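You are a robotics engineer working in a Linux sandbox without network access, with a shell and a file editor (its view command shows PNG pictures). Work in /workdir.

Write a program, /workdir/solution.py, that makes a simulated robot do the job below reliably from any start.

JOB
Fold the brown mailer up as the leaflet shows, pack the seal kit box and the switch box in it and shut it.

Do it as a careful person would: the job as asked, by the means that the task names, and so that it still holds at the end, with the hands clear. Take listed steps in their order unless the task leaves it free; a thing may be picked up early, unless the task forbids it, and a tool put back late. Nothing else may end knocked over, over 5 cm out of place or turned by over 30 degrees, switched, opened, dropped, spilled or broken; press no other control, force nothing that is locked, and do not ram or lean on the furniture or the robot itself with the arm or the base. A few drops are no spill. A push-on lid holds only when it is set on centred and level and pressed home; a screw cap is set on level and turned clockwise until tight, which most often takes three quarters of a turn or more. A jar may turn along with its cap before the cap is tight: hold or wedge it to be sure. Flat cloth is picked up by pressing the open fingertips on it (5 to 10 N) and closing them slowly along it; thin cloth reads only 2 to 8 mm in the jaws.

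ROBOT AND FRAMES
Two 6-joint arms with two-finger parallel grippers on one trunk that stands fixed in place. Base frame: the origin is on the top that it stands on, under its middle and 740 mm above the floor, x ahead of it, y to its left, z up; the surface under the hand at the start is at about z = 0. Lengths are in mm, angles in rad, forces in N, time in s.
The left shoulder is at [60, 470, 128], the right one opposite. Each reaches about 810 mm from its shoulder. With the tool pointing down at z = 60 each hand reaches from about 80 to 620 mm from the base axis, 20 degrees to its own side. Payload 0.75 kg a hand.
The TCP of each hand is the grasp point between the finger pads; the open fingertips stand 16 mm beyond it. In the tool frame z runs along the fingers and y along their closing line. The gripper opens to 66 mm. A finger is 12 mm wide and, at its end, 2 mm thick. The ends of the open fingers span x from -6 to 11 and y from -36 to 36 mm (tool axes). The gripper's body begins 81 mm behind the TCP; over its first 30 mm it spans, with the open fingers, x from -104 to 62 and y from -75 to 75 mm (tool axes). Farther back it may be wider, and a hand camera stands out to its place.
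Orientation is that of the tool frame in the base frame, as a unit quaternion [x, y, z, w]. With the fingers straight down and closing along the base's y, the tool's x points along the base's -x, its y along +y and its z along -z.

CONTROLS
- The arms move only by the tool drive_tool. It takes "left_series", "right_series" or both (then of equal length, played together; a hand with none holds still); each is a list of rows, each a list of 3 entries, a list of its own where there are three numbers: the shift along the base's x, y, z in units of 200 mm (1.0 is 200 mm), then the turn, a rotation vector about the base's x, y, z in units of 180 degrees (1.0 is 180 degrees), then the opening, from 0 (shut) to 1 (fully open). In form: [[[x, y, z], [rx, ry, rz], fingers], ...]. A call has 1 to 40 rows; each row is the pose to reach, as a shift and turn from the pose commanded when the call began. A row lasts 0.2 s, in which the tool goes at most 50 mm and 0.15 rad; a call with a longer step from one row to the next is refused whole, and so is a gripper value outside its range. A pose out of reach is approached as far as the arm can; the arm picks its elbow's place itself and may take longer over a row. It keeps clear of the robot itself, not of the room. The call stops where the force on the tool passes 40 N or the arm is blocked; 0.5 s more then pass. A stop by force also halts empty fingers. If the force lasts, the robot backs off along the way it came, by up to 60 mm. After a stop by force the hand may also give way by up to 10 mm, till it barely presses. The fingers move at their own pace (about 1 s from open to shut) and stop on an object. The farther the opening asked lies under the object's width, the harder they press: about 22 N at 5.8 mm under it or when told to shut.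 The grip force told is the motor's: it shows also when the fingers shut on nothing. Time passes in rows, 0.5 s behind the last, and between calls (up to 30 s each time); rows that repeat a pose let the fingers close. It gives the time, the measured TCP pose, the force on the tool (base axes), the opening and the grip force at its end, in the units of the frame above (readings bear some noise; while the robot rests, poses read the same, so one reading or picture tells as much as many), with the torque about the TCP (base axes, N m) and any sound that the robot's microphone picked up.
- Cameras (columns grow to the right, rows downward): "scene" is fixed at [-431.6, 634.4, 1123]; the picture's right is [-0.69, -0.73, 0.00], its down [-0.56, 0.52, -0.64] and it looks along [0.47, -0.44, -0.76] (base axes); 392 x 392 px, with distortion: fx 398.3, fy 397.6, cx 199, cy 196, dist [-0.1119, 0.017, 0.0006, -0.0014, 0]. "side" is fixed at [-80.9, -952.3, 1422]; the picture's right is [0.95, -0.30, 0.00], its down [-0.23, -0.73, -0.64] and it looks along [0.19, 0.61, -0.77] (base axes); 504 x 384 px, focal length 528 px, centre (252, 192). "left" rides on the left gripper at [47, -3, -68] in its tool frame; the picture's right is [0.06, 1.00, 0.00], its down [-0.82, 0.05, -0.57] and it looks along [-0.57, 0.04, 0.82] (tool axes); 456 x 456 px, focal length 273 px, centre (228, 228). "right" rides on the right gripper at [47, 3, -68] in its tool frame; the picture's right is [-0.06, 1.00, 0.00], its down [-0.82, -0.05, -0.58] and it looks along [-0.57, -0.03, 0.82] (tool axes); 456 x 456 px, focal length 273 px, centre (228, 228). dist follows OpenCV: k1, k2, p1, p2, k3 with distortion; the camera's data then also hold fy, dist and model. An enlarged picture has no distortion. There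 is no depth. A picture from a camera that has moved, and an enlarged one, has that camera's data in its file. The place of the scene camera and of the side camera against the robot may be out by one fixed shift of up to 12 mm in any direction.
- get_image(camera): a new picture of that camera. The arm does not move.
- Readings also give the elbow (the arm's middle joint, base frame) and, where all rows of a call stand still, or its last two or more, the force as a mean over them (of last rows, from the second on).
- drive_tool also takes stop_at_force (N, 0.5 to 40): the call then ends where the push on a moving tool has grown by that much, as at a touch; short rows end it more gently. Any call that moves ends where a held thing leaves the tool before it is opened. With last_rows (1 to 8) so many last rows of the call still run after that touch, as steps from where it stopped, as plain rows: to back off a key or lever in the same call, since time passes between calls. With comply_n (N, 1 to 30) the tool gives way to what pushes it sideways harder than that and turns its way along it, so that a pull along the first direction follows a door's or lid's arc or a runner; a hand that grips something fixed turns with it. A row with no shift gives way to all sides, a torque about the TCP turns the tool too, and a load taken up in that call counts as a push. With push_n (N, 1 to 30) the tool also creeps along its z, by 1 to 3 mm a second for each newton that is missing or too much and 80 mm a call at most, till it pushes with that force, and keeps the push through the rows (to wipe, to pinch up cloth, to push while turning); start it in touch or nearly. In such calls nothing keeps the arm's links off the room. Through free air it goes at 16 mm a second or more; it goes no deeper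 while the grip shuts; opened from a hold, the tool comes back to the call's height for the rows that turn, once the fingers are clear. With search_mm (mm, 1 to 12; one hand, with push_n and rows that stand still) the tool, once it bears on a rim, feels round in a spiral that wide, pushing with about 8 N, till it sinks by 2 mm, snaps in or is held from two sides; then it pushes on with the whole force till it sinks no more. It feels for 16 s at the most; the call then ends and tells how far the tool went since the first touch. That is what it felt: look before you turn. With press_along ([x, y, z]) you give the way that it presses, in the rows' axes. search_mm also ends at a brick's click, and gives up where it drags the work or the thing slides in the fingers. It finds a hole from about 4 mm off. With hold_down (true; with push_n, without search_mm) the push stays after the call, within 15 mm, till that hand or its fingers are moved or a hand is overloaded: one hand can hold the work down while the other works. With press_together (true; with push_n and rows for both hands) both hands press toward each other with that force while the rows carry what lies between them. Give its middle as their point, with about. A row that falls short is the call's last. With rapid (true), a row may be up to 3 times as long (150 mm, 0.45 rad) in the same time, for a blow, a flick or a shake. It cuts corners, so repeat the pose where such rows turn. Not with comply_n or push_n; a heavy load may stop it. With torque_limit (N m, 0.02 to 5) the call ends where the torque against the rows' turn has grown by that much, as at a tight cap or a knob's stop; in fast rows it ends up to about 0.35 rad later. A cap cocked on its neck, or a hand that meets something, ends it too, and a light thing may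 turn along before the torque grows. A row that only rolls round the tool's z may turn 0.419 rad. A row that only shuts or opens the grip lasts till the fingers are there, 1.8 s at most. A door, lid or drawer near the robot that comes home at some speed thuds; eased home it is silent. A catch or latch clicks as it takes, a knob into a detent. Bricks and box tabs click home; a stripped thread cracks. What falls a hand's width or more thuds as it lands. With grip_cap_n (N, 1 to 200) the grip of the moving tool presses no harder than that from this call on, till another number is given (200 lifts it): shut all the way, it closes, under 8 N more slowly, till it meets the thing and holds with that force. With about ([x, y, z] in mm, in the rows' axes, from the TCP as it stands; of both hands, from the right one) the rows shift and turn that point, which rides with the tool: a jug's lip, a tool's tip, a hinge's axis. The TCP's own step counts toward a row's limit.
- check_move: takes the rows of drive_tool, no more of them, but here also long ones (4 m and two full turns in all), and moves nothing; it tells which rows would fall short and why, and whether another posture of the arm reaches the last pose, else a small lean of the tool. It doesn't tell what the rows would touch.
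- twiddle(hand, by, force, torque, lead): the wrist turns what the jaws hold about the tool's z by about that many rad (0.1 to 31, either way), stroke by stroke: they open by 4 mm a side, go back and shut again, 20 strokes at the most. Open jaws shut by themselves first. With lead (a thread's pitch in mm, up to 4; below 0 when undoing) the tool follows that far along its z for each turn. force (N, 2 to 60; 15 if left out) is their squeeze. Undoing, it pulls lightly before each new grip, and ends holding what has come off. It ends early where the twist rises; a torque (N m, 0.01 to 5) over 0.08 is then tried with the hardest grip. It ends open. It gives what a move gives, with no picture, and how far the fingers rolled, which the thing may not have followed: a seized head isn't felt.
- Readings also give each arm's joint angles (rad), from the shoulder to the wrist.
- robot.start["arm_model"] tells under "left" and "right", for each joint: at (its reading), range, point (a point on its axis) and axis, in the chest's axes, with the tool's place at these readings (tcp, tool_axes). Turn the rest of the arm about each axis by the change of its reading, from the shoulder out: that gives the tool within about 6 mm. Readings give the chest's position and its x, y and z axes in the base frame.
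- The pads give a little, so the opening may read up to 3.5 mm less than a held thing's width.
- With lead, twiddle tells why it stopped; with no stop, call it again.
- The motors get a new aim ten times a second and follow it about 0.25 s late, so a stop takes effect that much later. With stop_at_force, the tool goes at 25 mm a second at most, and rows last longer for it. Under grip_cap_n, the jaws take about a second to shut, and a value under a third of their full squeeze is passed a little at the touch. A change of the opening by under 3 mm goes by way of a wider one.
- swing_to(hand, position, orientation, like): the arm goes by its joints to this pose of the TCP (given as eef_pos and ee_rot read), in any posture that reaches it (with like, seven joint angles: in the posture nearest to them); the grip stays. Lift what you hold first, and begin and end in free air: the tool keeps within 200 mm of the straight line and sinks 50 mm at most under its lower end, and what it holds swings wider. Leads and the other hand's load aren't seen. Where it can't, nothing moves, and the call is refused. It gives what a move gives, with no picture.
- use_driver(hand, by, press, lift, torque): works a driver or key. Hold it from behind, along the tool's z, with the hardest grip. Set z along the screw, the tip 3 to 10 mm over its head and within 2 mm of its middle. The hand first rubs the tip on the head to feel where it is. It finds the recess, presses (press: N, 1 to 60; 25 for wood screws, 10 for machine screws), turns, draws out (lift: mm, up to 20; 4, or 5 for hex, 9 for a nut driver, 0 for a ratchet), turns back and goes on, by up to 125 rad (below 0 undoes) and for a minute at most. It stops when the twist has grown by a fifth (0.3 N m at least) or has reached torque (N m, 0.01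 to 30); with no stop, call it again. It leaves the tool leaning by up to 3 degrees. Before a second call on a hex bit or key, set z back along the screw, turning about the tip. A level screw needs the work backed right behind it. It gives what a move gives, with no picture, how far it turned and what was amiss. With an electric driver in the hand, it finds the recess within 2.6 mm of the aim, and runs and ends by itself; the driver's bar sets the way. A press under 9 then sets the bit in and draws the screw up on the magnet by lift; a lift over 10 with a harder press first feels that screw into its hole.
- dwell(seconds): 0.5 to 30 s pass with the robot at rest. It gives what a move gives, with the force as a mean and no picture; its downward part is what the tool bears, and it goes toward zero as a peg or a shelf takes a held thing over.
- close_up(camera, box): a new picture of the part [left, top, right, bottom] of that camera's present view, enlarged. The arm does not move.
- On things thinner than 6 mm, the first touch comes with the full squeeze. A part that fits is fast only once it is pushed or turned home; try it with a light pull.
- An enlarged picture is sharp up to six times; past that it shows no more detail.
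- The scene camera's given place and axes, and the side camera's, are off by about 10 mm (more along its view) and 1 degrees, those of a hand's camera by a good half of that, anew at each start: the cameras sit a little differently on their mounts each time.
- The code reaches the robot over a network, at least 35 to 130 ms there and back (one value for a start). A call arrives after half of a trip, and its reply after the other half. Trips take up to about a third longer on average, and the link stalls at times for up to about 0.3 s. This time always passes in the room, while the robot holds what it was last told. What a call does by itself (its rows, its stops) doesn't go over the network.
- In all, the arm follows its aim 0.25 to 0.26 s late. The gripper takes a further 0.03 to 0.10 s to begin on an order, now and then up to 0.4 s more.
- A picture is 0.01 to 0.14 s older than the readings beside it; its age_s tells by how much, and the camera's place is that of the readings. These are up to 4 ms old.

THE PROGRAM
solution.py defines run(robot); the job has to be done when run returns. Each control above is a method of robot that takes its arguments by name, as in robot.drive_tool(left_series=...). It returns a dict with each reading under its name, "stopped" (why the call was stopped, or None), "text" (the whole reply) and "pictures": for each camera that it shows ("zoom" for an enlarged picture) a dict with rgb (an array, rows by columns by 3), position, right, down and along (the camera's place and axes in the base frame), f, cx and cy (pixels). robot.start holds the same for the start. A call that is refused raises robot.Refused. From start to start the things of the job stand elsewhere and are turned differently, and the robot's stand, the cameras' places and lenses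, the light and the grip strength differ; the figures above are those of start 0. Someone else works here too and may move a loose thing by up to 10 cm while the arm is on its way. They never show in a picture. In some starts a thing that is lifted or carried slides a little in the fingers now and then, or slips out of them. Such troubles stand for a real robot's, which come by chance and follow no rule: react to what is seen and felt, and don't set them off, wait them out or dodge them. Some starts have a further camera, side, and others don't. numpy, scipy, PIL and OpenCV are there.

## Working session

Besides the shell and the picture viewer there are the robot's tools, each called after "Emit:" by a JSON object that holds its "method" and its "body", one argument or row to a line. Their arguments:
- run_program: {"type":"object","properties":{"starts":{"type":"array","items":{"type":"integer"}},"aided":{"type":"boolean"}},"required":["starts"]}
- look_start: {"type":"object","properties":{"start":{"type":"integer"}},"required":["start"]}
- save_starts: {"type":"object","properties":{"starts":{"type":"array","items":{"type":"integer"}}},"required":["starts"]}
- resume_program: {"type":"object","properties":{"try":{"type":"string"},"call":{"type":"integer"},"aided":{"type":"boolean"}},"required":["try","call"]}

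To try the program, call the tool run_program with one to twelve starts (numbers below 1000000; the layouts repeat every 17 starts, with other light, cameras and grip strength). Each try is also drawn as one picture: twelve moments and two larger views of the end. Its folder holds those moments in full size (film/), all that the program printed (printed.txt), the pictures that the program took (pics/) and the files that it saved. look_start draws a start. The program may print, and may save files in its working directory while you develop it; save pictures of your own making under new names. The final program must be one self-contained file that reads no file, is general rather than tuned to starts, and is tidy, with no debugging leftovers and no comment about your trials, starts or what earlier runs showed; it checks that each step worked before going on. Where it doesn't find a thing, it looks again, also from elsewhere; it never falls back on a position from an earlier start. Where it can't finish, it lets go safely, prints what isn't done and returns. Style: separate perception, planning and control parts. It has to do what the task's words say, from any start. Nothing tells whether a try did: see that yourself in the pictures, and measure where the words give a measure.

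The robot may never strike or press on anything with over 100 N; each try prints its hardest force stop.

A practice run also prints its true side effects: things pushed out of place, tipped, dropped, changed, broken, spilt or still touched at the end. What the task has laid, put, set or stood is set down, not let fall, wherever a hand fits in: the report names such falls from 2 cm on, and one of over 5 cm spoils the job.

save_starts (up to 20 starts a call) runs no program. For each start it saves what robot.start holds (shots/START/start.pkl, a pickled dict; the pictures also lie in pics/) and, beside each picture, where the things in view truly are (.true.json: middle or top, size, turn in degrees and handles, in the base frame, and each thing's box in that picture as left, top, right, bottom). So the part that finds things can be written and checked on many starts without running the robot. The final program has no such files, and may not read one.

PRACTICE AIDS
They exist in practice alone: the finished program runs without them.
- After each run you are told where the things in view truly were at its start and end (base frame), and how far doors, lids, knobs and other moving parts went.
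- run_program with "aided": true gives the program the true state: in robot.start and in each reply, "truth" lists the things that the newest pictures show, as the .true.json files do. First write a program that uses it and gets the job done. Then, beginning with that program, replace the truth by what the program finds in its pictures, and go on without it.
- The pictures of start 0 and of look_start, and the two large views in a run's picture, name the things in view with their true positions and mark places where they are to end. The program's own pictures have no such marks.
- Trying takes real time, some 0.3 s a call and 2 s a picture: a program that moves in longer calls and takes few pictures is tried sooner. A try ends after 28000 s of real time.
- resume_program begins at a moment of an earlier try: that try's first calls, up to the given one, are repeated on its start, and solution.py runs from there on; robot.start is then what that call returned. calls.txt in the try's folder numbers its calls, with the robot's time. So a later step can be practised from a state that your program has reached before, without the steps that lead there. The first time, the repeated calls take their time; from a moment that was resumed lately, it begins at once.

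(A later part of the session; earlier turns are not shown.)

```bash
cd /workdir; cat src/80_job.py
```

```text
# =============================================================== the job

TRIES, STEP_TRIES = 4, 6
CARRY = 95.0
Step = namedtuple('Step', 'name done action creases')


class Job:
    def __init__(self, robot):
        self.rig = Rig(robot)
        self.planner = self.rig.planner
        self.eyes = Eyes(self.rig)
        self.mailer = None
        self.guesses = []
        self.cramped = False

    def expect(self, angles, place=None):
        """What the next look may show, the latest guess first."""
        guess = (self.guesses or [self.mailer])[0].bent(angles)
        self.guesses.insert(0, guess.placed(*place) if place else guess)

    def look(self, doubtful=()):
        """See how the mailer is now; boxes that lie in it have moved with it."""
        before, table = self.mailer, self.planner.table
        self.mailer = self.eyes.mailer(self.guesses + [before], doubtful)
        self.guesses = []
        for box in list(table.boxes.values()):
            if box.floor > 0 and is_packed(box, before):
                x, y, _ = self.mailer.at(*before.local((box.x, box.y, 0)))
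                table.note(box._replace(x=x, y=y, yaw=box.yaw + self.mailer.yaw - before.yaw))

    def attempt(self, step):
        """Do a step and look at the outcome."""
        self.cramped = False
        try:
            step.action()
        except Mishap as mishap:
            print(f'{step.name}: {mishap}')
            self.cramped = isinstance(mishap, Cramped)
            self.withdraw()
        self.look(step.creases)

    def work(self):
        """Always do the first step that is not done, so that one which came undone is done again."""
        tries = Counter()
        while True:
            step = next((step for step in self.steps() if not step.done), None)
            if step is None:
                return
            tries[step.name] += 1
            if tries[step.name] > STEP_TRIES:
                raise Unfinished(f'{step.name} keeps failing')
            self.attempt(step)

    def remaining(self):
        if self.mailer is None or len(self.planner.table.boxes) < len(BOX_SIZES):
            return 'the whole job'
        return ', '.join(step.name for step in self.steps() if not step.done)

    def withdraw(self):
        """Let go of whatever the hands touch, and draw them back."""
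        for hand, arm in self.rig.arms.items():
            self.rig.press(hand, 0)
            if self.rig.here(hand).P[2] < 260:
                for move in (lambda: self.let_go(hand, min(FULL_GAP, self.rig.gap(hand) + 16)),
                             lambda: self.lift_off(hand, 60)):
                    try:
                        move()
                    except Mishap as mishap:
                        print(f'drawing back: {mishap}')

    def get_ready(self):
        for attempt in range(TRIES):
            try:
                self.mailer, views = self.eyes.calibrate(attempt)
                for name in BOX_SIZES:
                    self.find_box(name, self.planner.table.spot(name, views))
                self.look()
                return
            except Mishap as mishap:
                print(f'getting ready: {mishap}')
        raise Unfinished('the mailer and the boxes were not all found')

    def find_box(self, name, guess):
        """Look closely where a box is thought to be; if it is not there, try the likeliest places on the table."""
        table, ruled_out = self.planner.table, []
        box = guess and self.eyes.box(guess, self.mailer)
        while box is None:
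            if len(ruled_out) == TRIES:
                raise Mishap(f'the {name} is not to be seen')
            guess = table.spot(name, self.eyes.survey(-0.25 * len(ruled_out)), ruled_out)
            box = guess and self.eyes.box(guess, self.mailer)
            ruled_out.append(guess)
        table.note(box)
        return box

    def slide(self, plan, ways, newtons):
        """Press the fingertips on something, and draw it along."""
        rig, hand = self.rig, plan.hand
        rig.grip(hand, ways[0].gap)
        self.approach(plan, shifted(ways[0], 50 * UP))
        rig.follow(hand, [shifted(ways[0], height * UP) for height in (14, 5, 0)])
        rig.press(hand, newtons)
        rig.follow(hand, ways[:1])
        rig.drag(hand, ways[1:], newtons)
        self.lift_off(hand, 60)

    def slide_box(self, box):
        """A box that is hemmed in may be leaning on the other one, so the fingers feel for it from higher up."""
        table = self.planner.table
        goal = reachable_place(table.without(box.name), box)
        heading = np.degrees(np.arctan2(*shoulder_offset(box)[::-1]))
        top = size_of(box)[2] + 17 * is_hemmed_in(table, box)

        def path(hand, turn, lean):
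            return [sliding_way((at.x, at.y, top), heading + turn, lean, 24, self.mailer) for at in (box, goal)]

        plan = self.choose(product(SIGN, (0, 180), range(-45, 46, 15)), path, ('things',))
        self.slide(plan, path(*plan.option), 7)
        table.note(goal)

    def slide_mailer(self, place):
        states = self.mailer.sliding_to(place)

        def path(hand, u, v, turn, every=3):
            return [sliding_way(state.at(u, v * SIGN[hand], CARD), state.yaw + turn, 0, FULL_GAP, state)
                    for state in states[:-1:every] + states[-1:]]

        spots = ((60, 0), (60, 55), (120, 0), (0, 40)) if self.mailer['back'] < 8 else ((-15, 0), (-15, 30))
        plan = self.choose([(hand, *spot, turn) for hand, spot, turn in product(SIGN, spots, range(0, 360, 45))], path)
        self.expect({}, place)
        self.slide(plan, path(*plan.option, 1), 14)

    def turn_blank(self, pivot):
        """One hand pins the blank to the table, and the other draws it round that point."""
        blank = self.mailer
        states = blank.swivelling(pivot, -np.clip(blank.yaw, -76, 76))

        def is_handy(hand, spot, _):
            track = np.array([state.at(*spot, 0) for state in states])
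            return self.planner.table.carries(track) and (SIGN[hand] * (track - blank.at(*pivot, 0))[:, 1]).min() > 60

        def path(hand, spot, turn, every=3):
            return [sliding_way(state.at(*spot, CARD), state.yaw + turn, 0, 0, state)
                    for state in states[:-1:every] + states[-1:]]

        spots = [(u, s * v) for u, v in ((205, 55), (205, 110), (275, 45), (30, 205), (-30, 205), (-95, 120)) for s in (1, -1)]
        options = [option for option in product(SIGN, spots, range(0, 360, 90)) if is_handy(*option)]
        hand = self.choose(options, path).hand
        self.hold_down(OTHER[hand], *pivot, 8)
        plan = self.choose([option for option in options if option[0] == hand], path, (), True)
        self.expect({}, (states[-1].x, states[-1].y, states[-1].yaw))
        self.slide(plan, path(*plan.option, 1), 14)
        self.lift_off(OTHER[hand])

    def carry_mailer(self):
        """Take the mailer back to the work place by its standing front wall."""
        states = self.mailer.sliding_to(WORK_PLACE)

        def path(hand, v, slant, facing, every=3):
            grasp = Grasp('front', (-WALL_U - 46, v), 180 - slant * SIGN[hand], facing)
            ways = [pinch_way(state, grasp) for state in states[:-1:every] + states[-1:]]
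            return [backed(ways[0], 70)] + ways

        plan = self.choose(product(SIGN, (-30, 30), (0, 15, 30), (1, -1)), path, ['front'])
        ways = path(*plan.option, 1)[1:]
        self.take_hold(plan, ways[0], 24)
        self.expect({}, WORK_PLACE)
        self.rig.follow(plan.hand, ways, step=10, turn=4)
        self.let_go(plan.hand)

    def within_reach(self, box):
        """Slide a box to where it can be picked up, if need be; gives the box as it then lies."""
        def path(hand, turn):
            return [box_way(box, turn, height, FULL_GAP, self.mailer) for height in (6, CARRY)]

        for _ in range(2):
            is_awkward = self.planner.choose(product(SIGN, (0, 180)), path, ('things',)).margin < -3
            if box.floor == 0 and (is_awkward or is_hemmed_in(self.planner.table, box)):
                self.slide_box(box)
                box = self.find_box(box.name, self.planner.table.boxes[box.name])
        return box

    def box_in_view(self, hand, guess):
        return fit_box(guess, self.eyes.hand_view(hand), self.mailer)

    def bring_box(self, box, goals):
        """Pick a box up and lower it at one of the goals, each of which comes with the hand's turn against the box.

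        Gives the hand, that turn and that goal. After a mishap on the way the box is put back, not dropped.
        """
        rig, box = self.rig, self.within_reach(box)
        if any(goal.stance != box.stance for _, goal in goals):
            raise Mishap(f'the {box.name} is {box.stance} now')
        width = size_of(box)[1]

        def path(hand, turn, stops):
            heights = [(box, 6), (box, CARRY)] + [(stop, CARRY) for stop in stops] + [(stops[-1], 6)]
            ways = [box_way(at, turn, height, width + 12, self.mailer) for at, height in heights]
            return ways if box.stance == 'flat' else sum(laying_ways(stops[-1], turn, self.mailer), ways)

        options = [(hand, turn, stops) for hand in SIGN for turn, goal in goals
                   for stops in carrying_courses(box, goal, self.mailer)]
        plan = self.choose(options, path, ('things',), True)
        hand, turn, stops = plan.option
        rig.open(hand)
        rig.travel(hand, box_way(box, turn, CARRY, FULL_GAP), plan.flipped, self.mailer)
        seen = self.box_in_view(hand, box)
        if seen is None or np.hypot(seen.x - box.x, seen.y - box.y) > 12:
            raise Mishap(f'the {box.name} has moved')
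        box = seen._replace(yaw=box.yaw + wrapped(seen.yaw - box.yaw, 180))
        opening = width + (9 if is_inside(box, self.mailer) else 15)
        rig.follow(hand, [box_way(box, turn, height, opening) for height in (70, 40, 14, 5)])
        rig.grip(hand, 0, 18)
        try:
            self.carry_box(hand, turn, box, stops)
        except Mishap:
            if self.holds(hand, box):
                here, above = rig.here(hand), box_way(box, turn, CARRY, 0)
                rig.follow(hand, [shifted(here, (above.P - here.P) * UP), above, box_way(box, turn, 5, 0)])
            raise
        return hand, turn, stops[-1]

    def holds(self, hand, box):
        return abs(self.rig.gap(hand) - size_of(box)[1]) < 6

    def carry_box(self, hand, turn, box, stops):
        """Carry a gripped box over the stops and lower it at the last, allowing for how it has slid in the fingers."""
        rig, goal = self.rig, stops[-1]
        rig.follow(hand, [box_way(at, turn, CARRY, 0) for at in (box, *stops)], step=25)
        if not self.holds(hand, box):
            raise Mishap(f'the {box.name} is not in the fingers')
        held = self.box_in_view(hand, goal._replace(floor=goal.floor + CARRY - 5)) or goal
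        along = rig.here(hand).R[:, 0]
        slid = np.clip((held.x - goal.x, held.y - goal.y, 0) @ along, -8, 18) * along
        rig.follow(hand, [shifted(box_way(goal, turn, height, 0), -slid) for height in (CARRY, 70, 25, 10, 5)])

    def move_box(self, box, place):
        """Lay a box down at a place, with the hand turned as the place is; gives the box as it is then seen."""
        rig = self.rig
        hand, _, goal = self.bring_box(box, [(turn, place._replace(yaw=place.yaw - turn)) for turn in (0, 180)])
        rig.grip(hand, size_of(box)[1] + 9)
        self.planner.table.note(goal)
        rig.follow(hand, [shifted(rig.here(hand), 115 * UP)], step=30)
        rig.open(hand)
        return self.box_in_view(hand, goal)

    def lean_over(self, box, place):
        """Take a standing box to a place, and lean it over so that it lies there."""
        rig = self.rig
        goals = [(turn, standing_by(place, box.stance, yaw)) for turn, yaw in product((0, 180), range(0, 360, 30))]
        hand, turn, goal = self.bring_box(box, goals)
        self.planner.table.note(goal)
        leaning, lowering = laying_ways(goal, turn)
        rig.follow(hand, leaning, loose=True)
        rig.grip(hand, lowering[0].gap)
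        rig.follow(hand, lowering, step=8)

    def lay_flat(self, name):
        """Lay a box at a free place that has come to stand on its side or end, or to lie on the other box."""
        table = self.planner.table
        box = self.find_box(name, table.boxes[name])
        if not lies_flat(box):
            place = parking_place(table.without(name), box, folding_zone([self.mailer])[:1], (100, 70, 45))
            (self.move_box if box.stance == 'flat' else self.lean_over)(box, place)
            self.find_box(name, place)

    def pack(self, name):
        """Lay a box in the mailer, lengthwise from front to back, on the side away from the other one."""
        table, mailer = self.planner.table, self.mailer
        box, other = self.find_box(name, table.boxes[name]), table.other_box(name)
        side = -np.sign(mailer.local((other.x, other.y, 0))[1])
        seen = self.move_box(box, Box(name, *mailer.at(4, 30 * side, 0)[:2], mailer.yaw, CARD))
        if seen is None:
            raise Mishap(f'the {name} is not where it was set down')
        table.note(seen)

    def clear_away(self, name, zone):
        """Move a box out of the room that the mailer needs."""
        table = self.planner.table
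        box = self.find_box(name, table.boxes[name])
        if clearance(box, zone) <= 45:
            goal = parking_place(table.without(name), box, zone)
            self.move_box(box, goal)
            self.find_box(name, goal)

    @staticmethod
    def fit(plan):
        if plan is None or plan.margin < -15:
            raise Cramped('no hand has room for this')
        return plan

    def choose(self, options, path_of, touched=(), beside_other=False):
        return self.fit(self.planner.choose(options, path_of, touched, beside_other))

    def approach(self, plan, w):
        """Go to where a hand starts its work, and make sure that the mailer has not been moved meanwhile."""
        self.rig.travel(plan.hand, w, plan.flipped, self.mailer)
        if self.eyes.has_moved(self.mailer):
            raise Mishap('the mailer has moved')

    def take_hold(self, plan, w, opening, thickness=CARD):
        """Bring the open fingers over a panel along their own length, and pinch it."""
        rig, hand = self.rig, plan.hand
        w = w._replace(gap=opening)
        self.approach(plan, backed(w, 70))
        rig.follow(hand, [backed(w, 60), backed(w, 45), backed(w, 30), w], step=15)
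        rig.grip(hand, 0)
        if not thickness / 3 < rig.gap(hand) < thickness + 3:
            raise Mishap('the card is not between the fingers')

    def let_go(self, hand, opening=20.0):
        self.rig.grip(hand, opening)
        self.rig.follow(hand, [backed(self.rig.here(hand), 70)])

    def lift_ear(self, ear):
        """Bend a flat ear up between the fingertips of one hand, so that a finger fits under it."""
< truncated lines 319-401 >
...an.option)
        self.rig.grip(hand, 0)
        self.approach(plan, ways[0])
        self.rig.follow(hand, ways)
        self.rig.press(hand, newtons)
        self.rig.follow(hand, ways[-1:])

    def lift_off(self, hand, height=130.0, back=0.0):
        self.rig.press(hand, 0)
        self.rig.follow(hand, [shifted(backed(self.rig.here(hand), back), height * UP)], step=30)

    def hold_front(self, hand):
        """Pinch the front wall from above, on the hand's own side; gives the waypoint."""
        s = SIGN[hand]

        def path(hand, slant, facing):
            w = pinch_way(self.mailer, Grasp('front', (-WALL_U - 46, 35 * s), 180 - s * slant, facing))
            return [backed(w, 70), w]

        plan = self.choose(product([hand], (15, 25, 35), (1, -1)), path, ['front'])
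        w = path(*plan.option)[1]
        self.take_hold(plan, w, 24)
        return w

    def lift_flap(self, side):
        """One hand tips the mailer back, so that the other gets under a flat side flap and bends it up."""
        rig, holder, outward = self.rig, OTHER[side], self.mailer.axes[:, 1] * SIGN[side]
        ways, edge = [roll_way(self.mailer, side, -1, 0, -34, *key) for key in tween(FLAP_UP, 5)], flap_edge(self.mailer, side, -34)
        plan = self.choose([(side,)], lambda hand: ways, [f'{side} inner'])
        under = way((*edge[:2], 4.5), ways[0].R, 0)
        rig.grip(side, 0)
        rig.travel(side, shifted(under, 30 * outward + 50 * UP), plan.flipped, self.mailer)
        rig.follow(side, [shifted(under, 22 * outward + 8 * UP), shifted(under, 14 * outward)])
        hold = self.hold_front(holder)
        rig.follow(holder, [turned_about(hold, self.mailer.at(WALL_U, 0, 0), self.mailer.axes[:, 1], 10)], step=5)
        rig.follow(side, [shifted(under, -5 * outward), shifted(under, 14 * UP - 6 * outward)], step=6)
        rig.follow(holder, [hold], step=5)
        rig.press(holder, 12)
        rig.follow(holder, [hold])
        self.expect({f'{side} outer': 26})
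        rig.follow(side, ways[2:], step=10)
        rig.wait(5)
        rig.follow(side, [shifted(ways[-1], 70 * outward)])
        rig.press(holder, 0)
        self.let_go(holder)

    def brace(self, hand):
        """Bear down on both ears of one side and draw them together: that sets both end walls upright."""
        rig, ears = self.rig, [f'{hand} {end} ear' for end in END]
        narrowed = np.clip(FULL_GAP - (177 - self.mailer['back'] - self.mailer['front']), 35, 52)

        def path(hand, slope):
            lowering = [brace_way(self.mailer, hand, slope, FULL_GAP, lift) for lift in (60, 8, 0)]
            return lowering + [brace_way(braced(self.mailer, hand), hand, slope, narrowed)]

        plan = self.choose(product([hand], (4, 7, 10)), path, ears)
        *lowering, first, last = path(*plan.option)
        rig.open(hand)
        self.approach(plan, lowering[0])
        rig.follow(hand, lowering + [first], step=12)
        rig.press(hand, 19)
        rig.follow(hand, [first])
        for share in (0.25, 0.5, 0.75, 1):
            rig.follow(hand, [shifted(first, share * (last.P - first.P))._replace(gap=first.gap + share * (last.gap - first.gap))],
                       grip_cap_n=200, loose=True)

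    def hold_side(self, hand):
        """Pinch the finished side wall from above and bear down on it."""
        def path(hand, facing, lean):
            w = clamp_way(self.mailer, hand, facing, lean, -26, 90, 26, 10)
            return [backed(w, 70), w]

        plan = self.choose(product([hand], (1, -1), (-12, -8, 8, 12)), path, [f'{hand} {part}' for part in SIDE_PARTS])
        w = path(*plan.option)[1]
        self.take_hold(plan, w, 30, 10)
        self.rig.press(hand, 14)
        self.rig.follow(hand, [w._replace(gap=0)])

    def roll_wall(self, side):
        """Raise a side wall over the ears, roll its inner half down, and press the tabs into their slots."""
        rig, holder = self.rig, OTHER[side]
        is_second = is_rolled(self.mailer, holder)
        mailer = self.mailer if is_second else braced(self.mailer, holder)
        outward = mailer.axes[:, 1] * SIGN[side]
        half_rolled = sum(mailer[f'{side} {part}'] for part in ('outer', 'top', 'inner')) > 105

        def along(way_of, grip, keys, step=5):
            return [way_of(mailer, side, *grip, *key) for key in tween(keys, step)]

        def path(hand, *grip):
            rising = (propping_way, grip, PROPPING) if half_rolled else (roll_way, grip, ROLL_UP + ROLL_OVER[1:])
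            rocked = clamp_way(side_wall_state(mailer, side, 90, 180), side, *grip, 93, 45, 9)
            return along(*rising, 70) + along(roll_down_way, grip, ROLL_DOWN, 70) + [rocked]

        plan = self.choose(product([side], [1], range(-16, -5, 2), (-30, -26)), path, [f'{side} {part}' for part in SIDE_PARTS])
        grip = plan.option[1:]
        propping, closing = along(propping_way, grip, PROPPING), along(roll_down_way, grip, ROLL_DOWN)
        beside = shifted(propping[0], 25 * outward + 5 * UP)
        if half_rolled:
            rig.open(side)
            self.approach(plan, shifted(beside, 25 * outward + 45 * UP))
            ways = [beside] + propping
        else:
            edge = flap_edge(mailer, side, grip[2])
            ways = along(roll_way, grip, ROLL_UP)
            ways = [w for w in ways[:-1] if flap_edge(w.mailer, side, 0)[2] > edge[2] - 8] + along(roll_way, grip, ROLL_OVER)
            self.reach_under(plan, way((*edge[:2], max(edge[2] - 14, 5)), ways[0].R, 0), outward)
        (self.hold_side if is_second else self.brace)(holder)
        self.expect({f'{side} outer': 48, f'{side} top': 50, f'{side} inner': 45})
        rig.heard = ''
        rig.follow(side, ways, step=10, loose=True)
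        rig.follow(side, closing, loose=True)
        if self.seat_tabs(side, partial(clamp_way, mailer, side, *grip)):
            self.expect({'back': 89, 'front': 89, **{f'{side} {part}': 90 for part in SIDE_PARTS}})
            self.level_top(side, outward)
        else:
            print(f'the tabs of the {side} wall did not click')
            rig.follow(side, closing[::-1] + propping[::-1] + [beside, shifted(beside, 25 * outward + 45 * UP)], loose=True)
        rig.press(holder, 0)
        if is_second:
            self.let_go(holder, 30)
        else:
            self.lift_off(holder, 60)

    def reach_under(self, plan, under, outward):
        """Closed fingers come in from the side, under the edge of a flap."""
        self.rig.grip(plan.hand, 0)
        self.approach(plan, shifted(under, 30 * outward + 50 * UP))
        self.rig.follow(plan.hand, [shifted(under, out * outward + up * UP) for out, up in ((18, 3), (6, 0), (-7, 0))], step=8)

    def seat_tabs(self, side, clamp):
        """Rock the squeezing fingers so that the tabs ride over the floor; whether they click into their slots."""
        rig = self.rig
        rig.grip(side, 0)
        for elevation in (85, 82, 88, 93) * TRIES:
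            if rig.heard.count('click') < 2 and rig.gap(side) > 2 * CARD and (elevation < 90 or rig.gap(side) < 9.8):
                rig.follow(side, [clamp(elevation, 45, rig.gap(side))._replace(gap=0)], hold=1, loose=True)
        rig.follow(side, [clamp(88, 45, rig.gap(side))._replace(gap=24)], hold=1, loose=True)
        return 'click' in rig.heard

    def level_top(self, side, outward):
        """From astride a rolled wall, press its top down with closed fingers."""
        rig = self.rig
        w = rig.here(side)
        top = way((*(w.P - 2.0 * outward)[:2], WALL_TOP + CARD / 2), w.R, 0)
        rig.follow(side, [shifted(top, 12 * UP)._replace(gap=24)], loose=True)
        rig.grip(side, 0)
        rig.follow(side, [shifted(top, 3 * UP)])
        rig.press(side, 16)
        rig.follow(side, [top], hold=1)
        self.lift_off(side, 40)

    def steady(self, hand):
        """From the side, closed fingers bear on the top of a side wall, out of the way of wings and lid."""
        s = SIGN[hand]

        def path(hand, slope, facing):
            R = self.mailer.axes @ aim((0, s * cos(slope), sin(slope)), facing * UP)
            return [way(self.mailer.at(-32, 92 * s, WALL_TOP + 6 + lift), R, 0, self.mailer) for lift in (60, 14, 5, 0)]

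        plan = self.choose(product([hand], (32, 38), (1, -1)), path, [f'{hand} {part}' for part in SIDE_PARTS])
        ways = path(*plan.option)
        self.rig.grip(hand, 0)
        self.approach(plan, ways[0])
        self.rig.follow(hand, ways)
        self.rig.press(hand, 14)
        self.rig.follow(hand, ways[-1:])

    def bend(self, side, grasps, creases, keys, rest):
        """Pinch a flap of the lid, lead it through the key angles, let the crease set, and bring it to rest."""
        keys = [[self.mailer[crease] for crease in creases]] + keys

        def path(hand, grasp):
            ways = fold_ways(self.mailer, grasp, creases, keys, 14)
            return [backed(ways[0], 60)] + ways

        self.steady(OTHER[side])
        plan = self.choose(product([side], grasps), path, [grasps[0].panel], True)
        grasp = plan.option[1]
        ways = fold_ways(self.mailer, grasp, creases, keys)
        self.take_hold(plan, ways[0], 30)
        self.expect(dict(zip(creases, rest)))
        self.rig.follow(side, ways)
        self.rig.wait(18)
        self.rig.follow(side, fold_ways(self.mailer, grasp, creases, [keys[-1], rest]))
        self.let_go(side)
        self.lift_off(OTHER[side], 45, 50)

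    def fold_wing(self, side):
        grasps = [wing_grasp(side, 80, 44, slant, facing) for slant, facing in product((45, 52, 60), (1, -1))]
        lid = self.mailer['lid']
        self.bend(side, grasps, ('lid', f'{side} wing', 'tuck'), [(max(lid, 12), 90, 0), (max(lid, 22), 155, -12)], (lid + 3, 96, 0))

    def fold_tuck(self):
        side, lid = 'left' if self.mailer.y > 0 else 'right', self.mailer['lid']
        grasps = [tuck_grasp(side, slant, facing) for slant, facing in product((25, 35, 45, 60), (1, -1))]
        self.bend(side, grasps, ('lid', 'tuck'), [(min(lid + 8, 30), 100)], (min(lid, 35), 60))

    def shut_lid(self):
        """Bring the lid down by its tuck, squeeze the tuck in behind the front wall, and press the lid home."""
        rig, mailer = self.rig, self.mailer
        now = mailer['lid'] + mailer['back'] - 90
        keys = [key for key in tween(TUCKING, 4) if key[0] >= min(now, 50) - 4]

        def path(hand, *grip, every=3):
            ways = [tucking_way(mailer, hand, *grip, *key) for key in keys[::every]]
            return [backed(ways[0], 50)._replace(mailer=mailer)] + ways + [shutting_way(mailer, hand, *grip, *key) for key in SHUTTING]

        plan = self.choose(product(SIGN, (1, -1), (14, 20, 26)), path, ('tuck', 'lid'))
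        hand = plan.hand
        self.steady(OTHER[hand])
        above, *ways = path(*plan.option, every=1)[:-len(SHUTTING)]
        rig.grip(hand, above.gap)
        rig.travel(hand, above, plan.flipped, mailer)
        self.expect({'lid': 45, 'tuck': 65})
        for stretch in range(0, len(ways), 4):
            rig.follow(hand, ways[stretch:stretch + 4], step=8, loose=True)
        rig.follow(hand, [shutting_way(mailer, *plan.option, *SHUTTING[0], gap) for (gap,) in tween([[ways[-1].gap], [FULL_GAP]], 5)], loose=True)
        self.expect({'back': 90, 'lid': 88, 'tuck': 90, 'left wing': 92, 'right wing': 92})
        ways = [shutting_way(mailer, *plan.option, *key) for key in tween(SHUTTING, 3)]
        rig.follow(hand, ways, step=6)
        rig.press(hand, 10)
        rig.follow(hand, ways[-1:])
        rig.wait(30)
        self.lift_off(OTHER[hand], 45, 50)
        self.lift_off(hand, 80)

    def placing_steps(self):
        """The steps that bring the flat blank, and the boxes round it, to where the folding can begin."""
        blank, boxes = self.mailer, self.planner.table.boxes
        table = self.planner.table.without(*boxes)
        if abs(wrapped(blank.yaw)) > 42:
            pivot = turning_pivot(table, blank)
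            course = blank.swivelling(pivot, -blank.yaw)
            moving = Step('turning the blank round', False, partial(self.turn_blank, pivot), [])
        else:
            place = starting_place(Planner(self.rig.arms, table), blank)
            course = blank.sliding_to(place)
            moving = Step('sliding the blank into reach', is_at(blank, place, 1, 1), partial(self.slide_mailer, place), [])
        zone = folding_zone(course)
        for name in sorted(boxes, key=lambda name: abs(np.linalg.norm(shoulder_offset(boxes[name])) - 380)):
            yield Step(f'clearing the {name} away', clearance(boxes[name], zone) > 45, partial(self.clear_away, name, zone), [])
        yield moving

    def steps(self):
        """The steps in their order, each with whether it is done as things now stand."""
        mailer, boxes = self.mailer, self.planner.table.boxes
        for name, box in list(boxes.items()):
            yield Step(f'laying the {name} flat', lies_flat(box), partial(self.lay_flat, name), [])
        if mailer['back'] < 8:
            yield from self.placing_steps()
        shut = mailer['lid'] + mailer['back'] > 174
        in_place = is_at(mailer, WORK_PLACE, *((10, 3) if self.cramped else (36, 12))) or mailer['lid'] > 30
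        for end in END:
            yield Step(f'raising the {end} wall', mailer[end] > 64, partial(self.raise_wall, end),
                       [end] + [f'{side} {end} ear' for side in SIGN])
            move = self.carry_mailer if mailer['front'] > 64 else partial(self.slide_mailer, WORK_PLACE)
            yield Step('bringing the mailer back', in_place, move, [])
        for end, side in product(END, SIGN):
            ear = f'{side} {end} ear'
            yield Step(f'folding the {ear} in', mailer[ear] > 62 or is_rolled(mailer, side),
                       partial(self.fold_ear, side, end), [ear])
        for side in SIGN:
            yield Step(f'lifting the {side} flap', flap_edge(mailer, side, 0)[2] > 30 or mailer[f'{side} outer'] > 40,
                       partial(self.lift_flap, side), [f'{side} outer'])
        for side in SIGN:
            yield Step(f'rolling the {side} wall', is_rolled(mailer, side), partial(self.roll_wall, side),
                       ['front', f'{side} outer', f'{side} inner'])
        for name in BOX_SIZES:
            yield Step(f'packing the {name}', is_packed(boxes[name], mailer), partial(self.pack, name), [])
        for side in SIGN:
            wing = f'{side} wing'
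            yield Step(f'folding the {wing} in', shut or mailer[wing] > 82, partial(self.fold_wing, side), ['lid', wing])
        yield Step('folding the tuck in', mailer['tuck'] > 45, self.fold_tuck, ['lid', 'tuck'])
        yield Step('shutting the lid', shut, self.shut_lid, ['lid', 'tuck'])


def run(robot):
    job = Job(robot)
    try:
        job.get_ready()
        job.work()
    except (Mishap, Unfinished) as trouble:
        job.withdraw()
        print(f'Given up: {trouble}. Not done: {job.remaining()}.')
```

```bash
cd /workdir; cat tools/parks.py; cat tools/dryall.sh; cat tools/mk2.sh
```

```text
# box handling (clearing, packing) on the real table maps of tools/spots.py, with a kinematic robot
exec(open('/workdir/tools/st.py').read())
from multiprocessing import Pool
import re as _re
CALL=int(_re.search(r'packing.* at call (\d+)',open('/workdir/runs/066_start205/log.txt').read()).group(1))
def one(arg):
    f,seed=arg; s=int(f.split('_')[-1][:-4]); top,heights,boxes,blank,E=pickle.load(open(f,'rb'))
    J=load('066_start205',CALL); folded=J.mailer; J.mailer=Mailer(*blank); t=J.planner.table; t.top,t.heights,t.boxes=top,heights,{k:Box(*v) for k,v in boxes.items()}; t.update()
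    for h,a in J.rig.arms.items(): a.errors=E[h]; a.rest_at(J.rig.joints(h)); J.rig.rise(h,.1)
    g=globals(); g['fit_box']=lambda g,v,m,s=():g; g['spot_box']=lambda n,*a:t.boxes[n]; out=[]; bad=0; g['print']=lambda *a:out.append('[%s]'%a)
    g['fitted']=lambda g,v,d:g[0]; g['share_found']=lambda m,v:1; Eyes.fixed_view=lambda s,n,p=None:None; low=[0]
    def chosen(s,options,path_of,touched=(),beside_other=False):
        p=s.planner.choose(options,path_of,touched,beside_other)
        if p.margin<-8:
            W=s.planner.margins(p.hand,path_of(*p.option),p.flipped,touched,s.planner.other_arm(p.hand) if beside_other else None); out.append('[%s %s]'%(p.hand[0],{k:int(v) for k,v in W.items() if v<0}))
        return s.fit(p)
    Job.choose=chosen; J.look()
    rnd=np.random.default_rng(seed*1000+s)
    def nudge(n):
        for _ in range(50):
            b=t.boxes[n]; d=yawed(rnd.uniform(0,360))[:2,0]*rnd.uniform(40,100); c=b._replace(x=b.x+d[0],y=b.y+d[1],yaw=b.yaw+rnd.uniform(-15,15))
            if is_free_for(t.without(n),c,10) and np.linalg.norm(shoulder_offset(c))>150 and np.hypot(c.x,c.y)>110: t.note(c); out.append('~%s(%d,%d)'%(n[:2],c.x,c.y)); return
    def do(name,act):
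        for k in range(2):
            try: act(); b=t.boxes[name]; out.append('%s(%d,%d)'%(name[:2],b.x,b.y)); J.look(); return 0
            except Mishap as e:
                import traceback; b=t.boxes[name]; out.append('!%s@%s %s(%d,%d,%d)'%(e,[x.name for x in traceback.extract_tb(e.__traceback__)][-3],name[:2],b.x,b.y,b.yaw)) if k==0 else 0; J.withdraw(); J.look()
        return 1
    if seed: nudge(list(BOX_SIZES)[seed%2])
    for st in list(J.placing_steps())[:2]:
        if not st.done: bad+=do(st.action.args[0],st.action)
    J.mailer=folded
    if not bad:
        for n in BOX_SIZES: bad+=do(n,partial(J.pack,n))
    return bad,'%d L%d '%(s,s%17)+' '.join(out)
if __name__=='__main__':
    F=sorted(glob.glob('/tmp/st/table_*.pkl')); F=[f for f in F if len(sys.argv)<3 or f.split('_')[-1][:-4] in sys.argv[2:]]
    with Pool(2) as p: R=p.map(one,[(f,int(k)) for f in F for k in sys.argv[1].split(',')],1)
    for b,o in R:
        if b or '!' in o or '[' in o or len(F)<9: builtins.print('FAIL' if b else 'ok  ',o[:260])
    builtins.print(len(R),sum(b>0 for b,o in R))
#!/bin/bash
# dry run of all layouts: only trouble and tight plans
cd /workdir; for s in ${@:-$(seq 0 16)}; do echo $s; done | xargs -P2 -I{} sh -c 'python tools/dry2.py {} > /tmp/dry_{}.txt 2>&1'
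for s in ${@:-$(seq 0 16)}; do echo "== $s: $(grep -cE '^####' /tmp/dry/$s/log.txt) steps"; awk '/^####/{h=$0; if(/clear|slid/)print "  "$0} /^  plan/{if(match($0,/ -[0-9]+ \{/)){m=substr($0,RSTART+1,RLENGTH-3)+0; if(m<-8&&!(h~/rolling the left/&&m>-13)) print "  "substr(h,6,24) substr($0,1,170)}} !/^####|^  plan|^[0-9]/{print "  "substr($0,1,160)}' /tmp/dry/$s/log.txt | head -${N:-7}; done
#!/bin/bash
cd /workdir; cat src/*.py dev2/harness.py "$@" > solution.py
```

```bash
cd /workdir; cat src/40_planner.py; sed -n 1,209p src/65_eyes.py
```

```text
# =============================================================== planning

def finger_corners(gap, side):
    return np.array([(2.5 + a * min(6 + 0.305 * d, 27), side * (gap / 2 + y), 16 - d)
                     for d in (0, 70, 90) for a in (-1, 1) for y in (0.087 * d, 2 + 0.4 * d)])


HAND_PARTS = [cuboid((-28, 28), (-75, 75), (-81, -111)), cuboid((35, 66), (-20, 20), (-60, -100)),
              cuboid((-110, -20), (-25, 25), (-81, -150)), cuboid((-35, 35), (-35, 35), (-111, -215))]
HAND_POINTS = np.vstack([surface_points(part, 14) for part in HAND_PARTS])
FINGER_POINTS = surface_points(finger_corners(0, 1), 9)
MAST_RADIUS, MAST_FOOT, LINK_RADIUS, SHOULDER_RADIUS = 25.0, 50.0, 38.0, 105.0
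Plan = namedtuple('Plan', 'hand flipped margin option')


def outline_distances(outline, origin=400):
    picture = np.ones((2 * origin, 2 * origin), np.uint8)
    cv2.fillPoly(picture, [np.round(np.array(outline)[:, ::-1] + origin).astype(np.int32)], 0)
    return distance_transform_edt(picture).astype(np.float32)


PANEL_DISTANCES = {name: outline_distances(panel.outline) for name, panel in PANELS.items()}


def panel_distance(mailer, name, points):
    R, t = mailer.frame(name)
    local = (points - t) @ R
    index = np.clip(np.round(local[:, :2]).astype(int) + 400, 0, 799)
    beside = PANEL_DISTANCES[name][index[:, 0], index[:, 1]]
    return np.hypot(beside, np.maximum(np.abs(local[:, 2] - CARD / 2) - CARD, 0))


def hand_points(P, R, gap):
    """Points on the gripper's body, and points on its fingers."""
    finger = FINGER_POINTS + (0, gap / 2, 0)
    return P + HAND_POINTS @ R.T, P + np.vstack([finger, finger * (1, -1, 1)]) @ R.T


def link_points(hand, q):
    start, elbow, wrist = linkage(hand, q)[2][[0, 2, 3]]
    return np.vstack([np.linspace(start, elbow, 8)[3:], np.linspace(elbow, wrist, 10)])


class Planner:
    """Rates hand paths by their room from joint limits, the robot, the mailer and other things."""

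    def __init__(self, arms, table=None):
        self.arms = arms
        self.table = table

    def other_arm(self, hand):
        arm = self.arms[OTHER[hand]]
        return (cKDTree(np.vstack(hand_points(*arm.pose(arm.q), arm.gap))[::2]),
                cKDTree(link_points(arm.hand, arm.q)))

    def room(self, hand, q, gap, mailer, touched=(), other=None):
        """Distances (mm) from the arm to all that it must keep off; the fingers may touch some panels."""
        body, fingers = hand_points(*self.arms[hand].pose(q), gap)
        whole, links = np.vstack([body, fingers]), link_points(hand, q)
        from_mast = np.hypot(whole[:, 0], whole[:, 1]) - np.where(whole[:, 2] < 100, MAST_FOOT, MAST_RADIUS)
        from_shoulder = np.hypot(whole[:, 0] - 60, np.abs(whole[:, 1]) - 470) + np.maximum(whole[:, 2] - 220, 0)
        room = {'table': body[:, 2].min() if 'base' in touched else whole[:, 2].min(),
                'mast': min(from_mast.min(), np.hypot(links[:, 0], links[:, 1]).min() - MAST_RADIUS - LINK_RADIUS) - 8,
                'shoulder': min(from_shoulder.min() - SHOULDER_RADIUS, (2.7 - q[2]) * 100)}
        if self.table is not None:
            room['things'] = min(self.table.room(body if 'things' in touched else whole),
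                                 self.table.room(links) - LINK_RADIUS)
        if other is not None:
            sparse = whole[::3]
            room['other arm'] = min(other[0].query(sparse, distance_upper_bound=150)[0].min(),
                                    other[0].query(links, distance_upper_bound=150)[0].min() - LINK_RADIUS,
                                    other[1].query(sparse, distance_upper_bound=150)[0].min() - LINK_RADIUS, 100) - 10
        for name in CREASES if mailer is not None else ():
            R, t = mailer.frame(name)
            if R[2, 2] > 0.998 and abs(mailer.point(name, *PANELS[name].outline[0])[2]) < 6:
                continue
            distance = panel_distance(mailer, name, body if name in touched else whole)
            room[name] = distance.min() - 0.5 * np.count_nonzero(distance == 0)
        return room

    def margins(self, hand, ways, flipped, touched=(), other=None):
        """The least room of each kind along a path, with the joints' room reckoned in mm too."""
        least, before, halved = {}, None, ways[:1]
        for a, b in zip(ways, ways[1:]):
            halved += [between(a, b, 0.5), b] if np.trace(b.R @ a.R.T) < 1 else [b]
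        for w in halved:
            q = self.arms[hand].joints(w.P, w.R, flipped)
            if q is None or (before is not None and np.abs(q - before).max() > 2.5):
                return {'reach': -100.0}
            before = q
            room = self.room(hand, q, w.gap, w.mailer, ('base', *touched), other)
            spare = min((q - JOINT_LOW).min(), (JOINT_HIGH - q).min()) - 0.03
            room['joints'] = min(100 * spare, 400 * spare, 100 * (q[2] - 0.53))
            room['wrist'] = (abs(q[4]) - 0.18) * 80
            for kind, value in room.items():
                least[kind] = min(least.get(kind, np.inf), value)
        return least

    @staticmethod
    def soft_least(margins):
        values = np.minimum(list(margins.values()), 40.0)
        return -5.0 * np.log(np.exp(-values / 5.0).sum())

    def choose(self, options, path_of, touched=(), beside_other=False):
        """The best of the options. Each begins with a hand; path_of(*option) gives its waypoints."""
        best = None
        for option in options:
            hand, ways = option[0], path_of(*option)
            other = self.other_arm(hand) if beside_other else None
            for flipped in (False, True):
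                margin = self.soft_least(self.margins(hand, ways, flipped, touched, other))
                if best is None or margin > best.margin:
                    best = Plan(hand, flipped, margin, option)
        return best

    def raised(self, hand, q, height, radius=None, bearing=None):
        """q with the wrist moved up to a height, and drawn in or round if asked."""
        offset = linkage(hand, q)[2][3] - shoulder(hand)
        up = max(offset[2], height - shoulder(hand)[2])
        out = min(np.hypot(*offset[:2]), 470.0, np.sqrt(max(575 ** 2 - up ** 2, 0))) if radius is None else radius
        angle = np.arctan2(offset[1], offset[0]) if bearing is None else -SIGN[hand] * bearing
        wrist = shoulder(hand) + (out * np.cos(angle), out * np.sin(angle), up)
        first = reach_wrist(hand, wrist)
        return q if first is None else np.r_[first, q[3:]]

    def backed_off(self, hand, q):
        """q with the hand drawn back along its own length, if the arm can do that."""
        P, R = linkage(hand, q)[:2]
        back = solve_joints(hand, P - 70 * R[:, 2], R, q[4] < 0)
        fits = back is not None and np.abs(back - q).max() < 0.6 and (back > JOINT_LOW).all() and (back < JOINT_HIGH).all()
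        return back if fits else q

    def routes(self, hand, start, goal):
        """Ways from one posture to another, the plainest first, each a list of postures with the goal last."""
        for first, last in ((start, goal), (self.backed_off(hand, start), self.backed_off(hand, goal))):
            detours = [[]]
            for height in (340, 440, 520):
                a, b = self.raised(hand, first, height), self.raised(hand, last, height)
                detours += [[a], [b], [a, b]]
            for bearing in (0.4, -0.1):
                c, d = (self.raised(hand, q, 480, 330, bearing) for q in (first, last))
                detours += [[c, d], [self.raised(hand, first, 480), c, d, self.raised(hand, last, 480)]]
            for detour in detours:
                route = [start, first, *detour, last, goal]
                yield [b for a, b in zip(route, route[1:]) if np.abs(b - a).max() > 1e-3]

    def route(self, hand, goal, gap, mailer, touched=()):
        """Postures to swing through that keep the arm clear; only near its ends may the way be tight."""
        start, other = self.arms[hand].q, self.other_arm(hand)

        def clearance(q):
            return min(self.room(hand, q, gap, mailer, touched, other).values())

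        ends = [(q, clearance(q) - 3) for q in (start, goal)]
        best = (-np.inf, None)
        for route in self.routes(hand, start, goal):
            spare = np.inf
            for q in tween([start, *route], 0.08)[1:-1]:
                wanted = min(25.0, *(room + 40 * np.abs(q - end).max() for end, room in ends))
                spare = min(spare, clearance(q) - wanted)
                if spare <= best[0]:
                    break
            if spare >= 0:
                return route
            if spare > best[0]:
                best = (spare, route)
        if best[0] < -20:
            raise Cramped(f'no clear way for the {hand} arm')
        return best[1]



CAMERA_IN_TOOL = np.array([47.0, 0.0, -68.0])
ARM_ERROR_SPREAD = np.array([0.03, 0.01, 0.01, 0.05, 0.05, 0.05] + [0.01] * 3 + [6] * 3 + [0.005] * 3 + [6, 6, 2])


def camera_of(picture):
    axes = np.column_stack([picture['right'], picture['down'], picture['along']])
    return np.array(picture['position'], float), Rotation.from_matrix(axes).as_matrix()


def view_way(target, distance, elevation, bearing, roll=0.0):
    """The hand's camera looks at a target past the open fingers."""
    body = np.array([cos(elevation) * cos(bearing), cos(elevation) * sin(bearing), sin(elevation)])
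    R = aim(body, -UP) @ yawed(roll) @ rot_y(np.radians(24))
    return way(np.asarray(target) + distance * body, R, FULL_GAP, None, CAMERA_IN_TOOL)


class Eyes:
    """Takes the pictures, and knows where each camera truly is."""

    def __init__(self, rig):
        self.rig, self.planner = rig, rig.planner
        pictures = rig.robot.start['pictures']
        self.whole = {name: pictures[name] for name in ('scene', 'side') if name in pictures}
        self.fixed = {name: camera_of(picture) for name, picture in self.whole.items()}
        self.mounts = {}
        for hand in SIGN:
            (P, R), (position, axes) = linkage(hand, rig.joints(hand))[:2], camera_of(pictures[hand])
            self.mounts[hand] = (R.T @ (position - P), R.T @ axes)

    def hand_camera(self, hand, q, errors):
        (P, R), (offset, axes) = self.rig.arms[hand].pose(q, errors), self.mounts[hand]
        return P + R @ (offset + errors[9:12]), R @ rotation(errors[6:9]) @ axes

    def hand_view(self, hand):
        self.rig.call('dwell', seconds=0.6)
        picture = self.rig.robot.get_image(camera=hand)['pictures'][hand]
        return View(picture, *self.hand_camera(hand, self.rig.joints(hand), self.rig.arms[hand].errors))

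    def fixed_view(self, name, points=None):
        """An enlarged picture of some points, or of all that the camera sees."""
        whole = self.whole[name]
        size = np.array(whole['rgb'].shape[1::-1])
        low, high = np.zeros(2), size
        if points is not None:
            pixels = View(whole, *self.fixed[name]).project(points)
            low, high = np.clip(pixels.min(0) - 20, 0, size - 60), np.clip(pixels.max(0) + 20, 60, size)
        reply = self.rig.robot.close_up(camera=name, box=[int(edge) for edge in (*low, *high)])
        return View(reply['pictures']['zoom'], *self.fixed[name])

    def watch(self, hand, ways, mailer):
        """A picture from the first of the waypoints that the hand has room for."""
        other = self.planner.other_arm(hand)
        rooms = [min(25, *self.planner.margins(hand, [w._replace(mailer=mailer)], False, (), other).values())
                 for w in ways]
        if max(rooms) < 5:
            raise Cramped(f'the {hand} hand has no room to look')
        self.rig.travel(hand, ways[int(np.argmax(rooms))], False, mailer)
        self.rig.open(hand)
        return self.hand_view(hand)

    def survey(self, turn):
        """Pictures of the whole table, with both hands high above it."""
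        views = []
        for bearing in (1.1 + turn, 0.1 + turn):
            for hand in SIGN:
                self.rig.open(hand)
                self.rig.rise(hand, bearing)
            views += [self.hand_view(hand) for hand in SIGN]
            views += [self.fixed_view(name) for name in self.fixed]
        return views

    def calibration_postures(self, hand, blank, count):
        """Postures, as unlike as can be, from which the hand's camera sees much of the blank's outline."""
        arm, other = self.rig.arms[hand], self.planner.other_arm(hand)
        outline = placed_points(panel_frames(blank), EDGE_PANEL, EDGE_POINT)
        outline = outline[np.isinf(first_hits(panel_frames(blank), blank.at(0, 0, 900), outline + 4 * EDGE_OUT @ blank.axes.T)[1])]
        random, postures = np.random.default_rng(0), []
        for _ in range(2500):
            u, v, *pose = random.uniform((-40, -120, 230, 45, 0, -180), (230, 120, 400, 88, 360, 180))
            w = view_way(blank.at(u, v, 0), *pose)
            q = arm.joints(w.P, w.R, False)
            if q is None or abs(q[3]) > 1.7 or not 0.6 < q[2] < 2.4 or w.P[0] < 70:
                continue
            position, axes = self.hand_camera(hand, q, arm.errors)
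            x, y, z = ((outline - position) @ axes).T
            shown = np.count_nonzero((np.abs(x) < 0.8 * z) & (y > -0.8 * z) & (y < 0.7 * z - 1.3 * np.minimum(np.abs(x), 0.6 * z)))
            if shown > 210 and min(self.planner.margins(hand, [w], False, (), other).values()) > 35:
                postures.append(q)
        if len(postures) < count:
            raise Mishap(f'the {hand} hand cannot look at the blank')
        chosen, left = [arm.q], np.array(postures)
        for _ in range(count):
            spacing = np.min([np.linalg.norm((left - q) * (2, 2, 2, 1, 1, 0.6), axis=1) for q in chosen], axis=0)
            chosen.append(left[spacing.argmax()])
        tour = [chosen.pop(0)]
        while chosen:
            tour.append(chosen.pop(int(np.argmin([np.abs(q - tour[-1]).max() for q in chosen]))))
        return tour[1:]

    def solve_arms(self, shots, blank):
        """Set the arms' errors from the cameras' places relative to the blank; gives the blank's true place."""
        def errors(x, hand):
            return x[3:21] if hand == 'left' else x[21:]

        def misses(x):
            moved = Mailer(*x[:3])
            turn, out = blank.axes @ moved.axes.T, []
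            for hand, q, view, whitening in shots:
                position, axes = self.hand_camera(hand, q, errors(x, hand))
                position = blank.at(0, 0, 0) + turn @ (position - moved.at(0, 0, 0))
                out.append(whitening @ np.r_[rotvec(view.axes @ (turn @ axes).T), view.position - position])
            return np.concatenate(out)

        mean = x = np.r_[blank.x, blank.y, blank.yaw, np.zeros(36)]
        for scale in (300, 60, 15, 6, 3):
            x, _ = settle(misses, np.full(6 * len(shots), scale ** 2), x, mean,
                          np.r_[50, 50, 10, ARM_ERROR_SPREAD, ARM_ERROR_SPREAD], scale)
        if np.median(np.abs(misses(x))) > 2.5:
            raise Mishap('the pictures of the blank do not agree')
        for hand, arm in self.rig.arms.items():
            arm.errors = errors(x, hand)
        return Mailer(*x[:3])

    def calibrate(self, attempt):
        """Find the flat blank, and use it as a target to find the errors of arms and cameras."""
        views = self.survey(-0.25 * attempt)
        blank = locate(Mailer(200, 0, 0), views, 450, 180, 8.0)
        self.planner.table = Table(views, blank)
        shots, views = [], []
        for hand in SIGN:
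            for q in self.calibration_postures(hand, blank, 14):
                try:
                    self.rig.travel_to(hand, q, None)
                except Mishap:
                    continue
                view = self.hand_view(hand)
                views.append((hand, self.rig.joints(hand), view))
                information = view.align(blank, 20)
                if information is not None:
                    noise = np.linalg.inv(information) + np.diag([0.001 ** 2] * 3 + [0.3 ** 2] * 3)
                    shots.append((*views[-1], np.linalg.cholesky(np.linalg.inv(noise)).T))
            if sum(shot[0] == hand for shot in shots) < 8:
                raise Mishap(f'the {hand} camera did not see the blank well')
            self.rig.rise(hand, 0.1)
        blank = self.solve_arms(shots, blank)
        for name in list(self.fixed):
            view = self.fixed_view(name, face_points(blank))
            if view.align(blank, 12) is None or np.linalg.norm(view.position - self.fixed[name][0]) > 50:
                del self.fixed[name]
            else:
                self.fixed[name] = (view.position, view.axes)
        for hand, q, view in views:
            view.position, view.axes = self.hand_camera(hand, q, self.rig.arms[hand].errors)
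        views = [view for _, _, view in views] + self.survey(0.0)
        self.planner.table = Table(views, blank)
        return blank, views

    def mailer(self, guesses, doubtful=()):
        """The mailer as it is now; where the pictures are unclear, they are taken again from elsewhere."""
        guess, views = guesses[0], []
        points = face_points(guess)
        target = (*(points[:, :2].min(0) + points[:, :2].max(0)) / 2, 30.0)
        for bearings in ((100, 115, 85, 130, 70, 150), (135, 150, 70, 115, 100, 85), None):
            try:
                for hand, s in SIGN.items() if bearings else ():
                    ways = [view_way(target, distance, elevation, s * bearing)
                            for distance, elevation in ((430, 56), (450, 47), (400, 66)) for bearing in bearings]
                    views.append(self.watch(hand, ways, guess))
                views += [self.fixed_view(name, points) for name in self.fixed] if bearings else self.survey(0.0)
            except Mishap as mishap:
                print(f'looking at the mailer: {mishap}')
                continue
            state = fitted(guesses, views, doubtful)
            if share_found(state, views) > 0.55:
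                return state
        raise Mishap('the mailer is not where or how it should be')

    def has_moved(self, mailer):
        """Whether the fixed cameras show the mailer elsewhere than it was last seen."""
        views = [self.fixed_view(name, face_points(mailer)) for name in self.fixed]
        return bool(views) and is_elsewhere(mailer, views)

    def box(self, guess, mailer):
        """A close look from above at a box that was seen or left at about this place; None if it is not there.

        Unless a box is plainly lying flat there, the place is looked at from another side too.
        """
        hand, box = 'left' if guess.y > 0 else 'right', None
        side = np.degrees(np.arctan2(*(shoulder(hand)[:2] - (guess.x, guess.y))[::-1]))
        offsets, turns = np.arange(-150, 150, 4.0), (0, -30, 30, -60, 60, -110, 110, -150, 150)
        for order in (turns, turns[3:] + turns[:3]):
            ways = [view_way((guess.x, guess.y, guess.floor), 300, elevation, side + turn)
                    for elevation in (72, 60, 48) for turn in order]
            try:
                view = self.watch(hand, ways, mailer)
            except Cramped as mishap:
                print(f'looking for the {guess.name}: {mishap}')
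                continue
            spot = spot_box(guess.name, [view], sheet(guess.x + offsets, guess.y + offsets, 0.0), guess.floor)
            box = spot and fit_box(spot, view, mailer, STANCES)
            floor = box and floor_under(box, self.planner.table.other_box(box.name), mailer)
            if box and floor != box.floor:
                box = fit_box(box._replace(floor=floor), view, mailer, STANCES)
            if box and box.stance == 'flat':
                break
            guess = box or spot or guess
        return box
```

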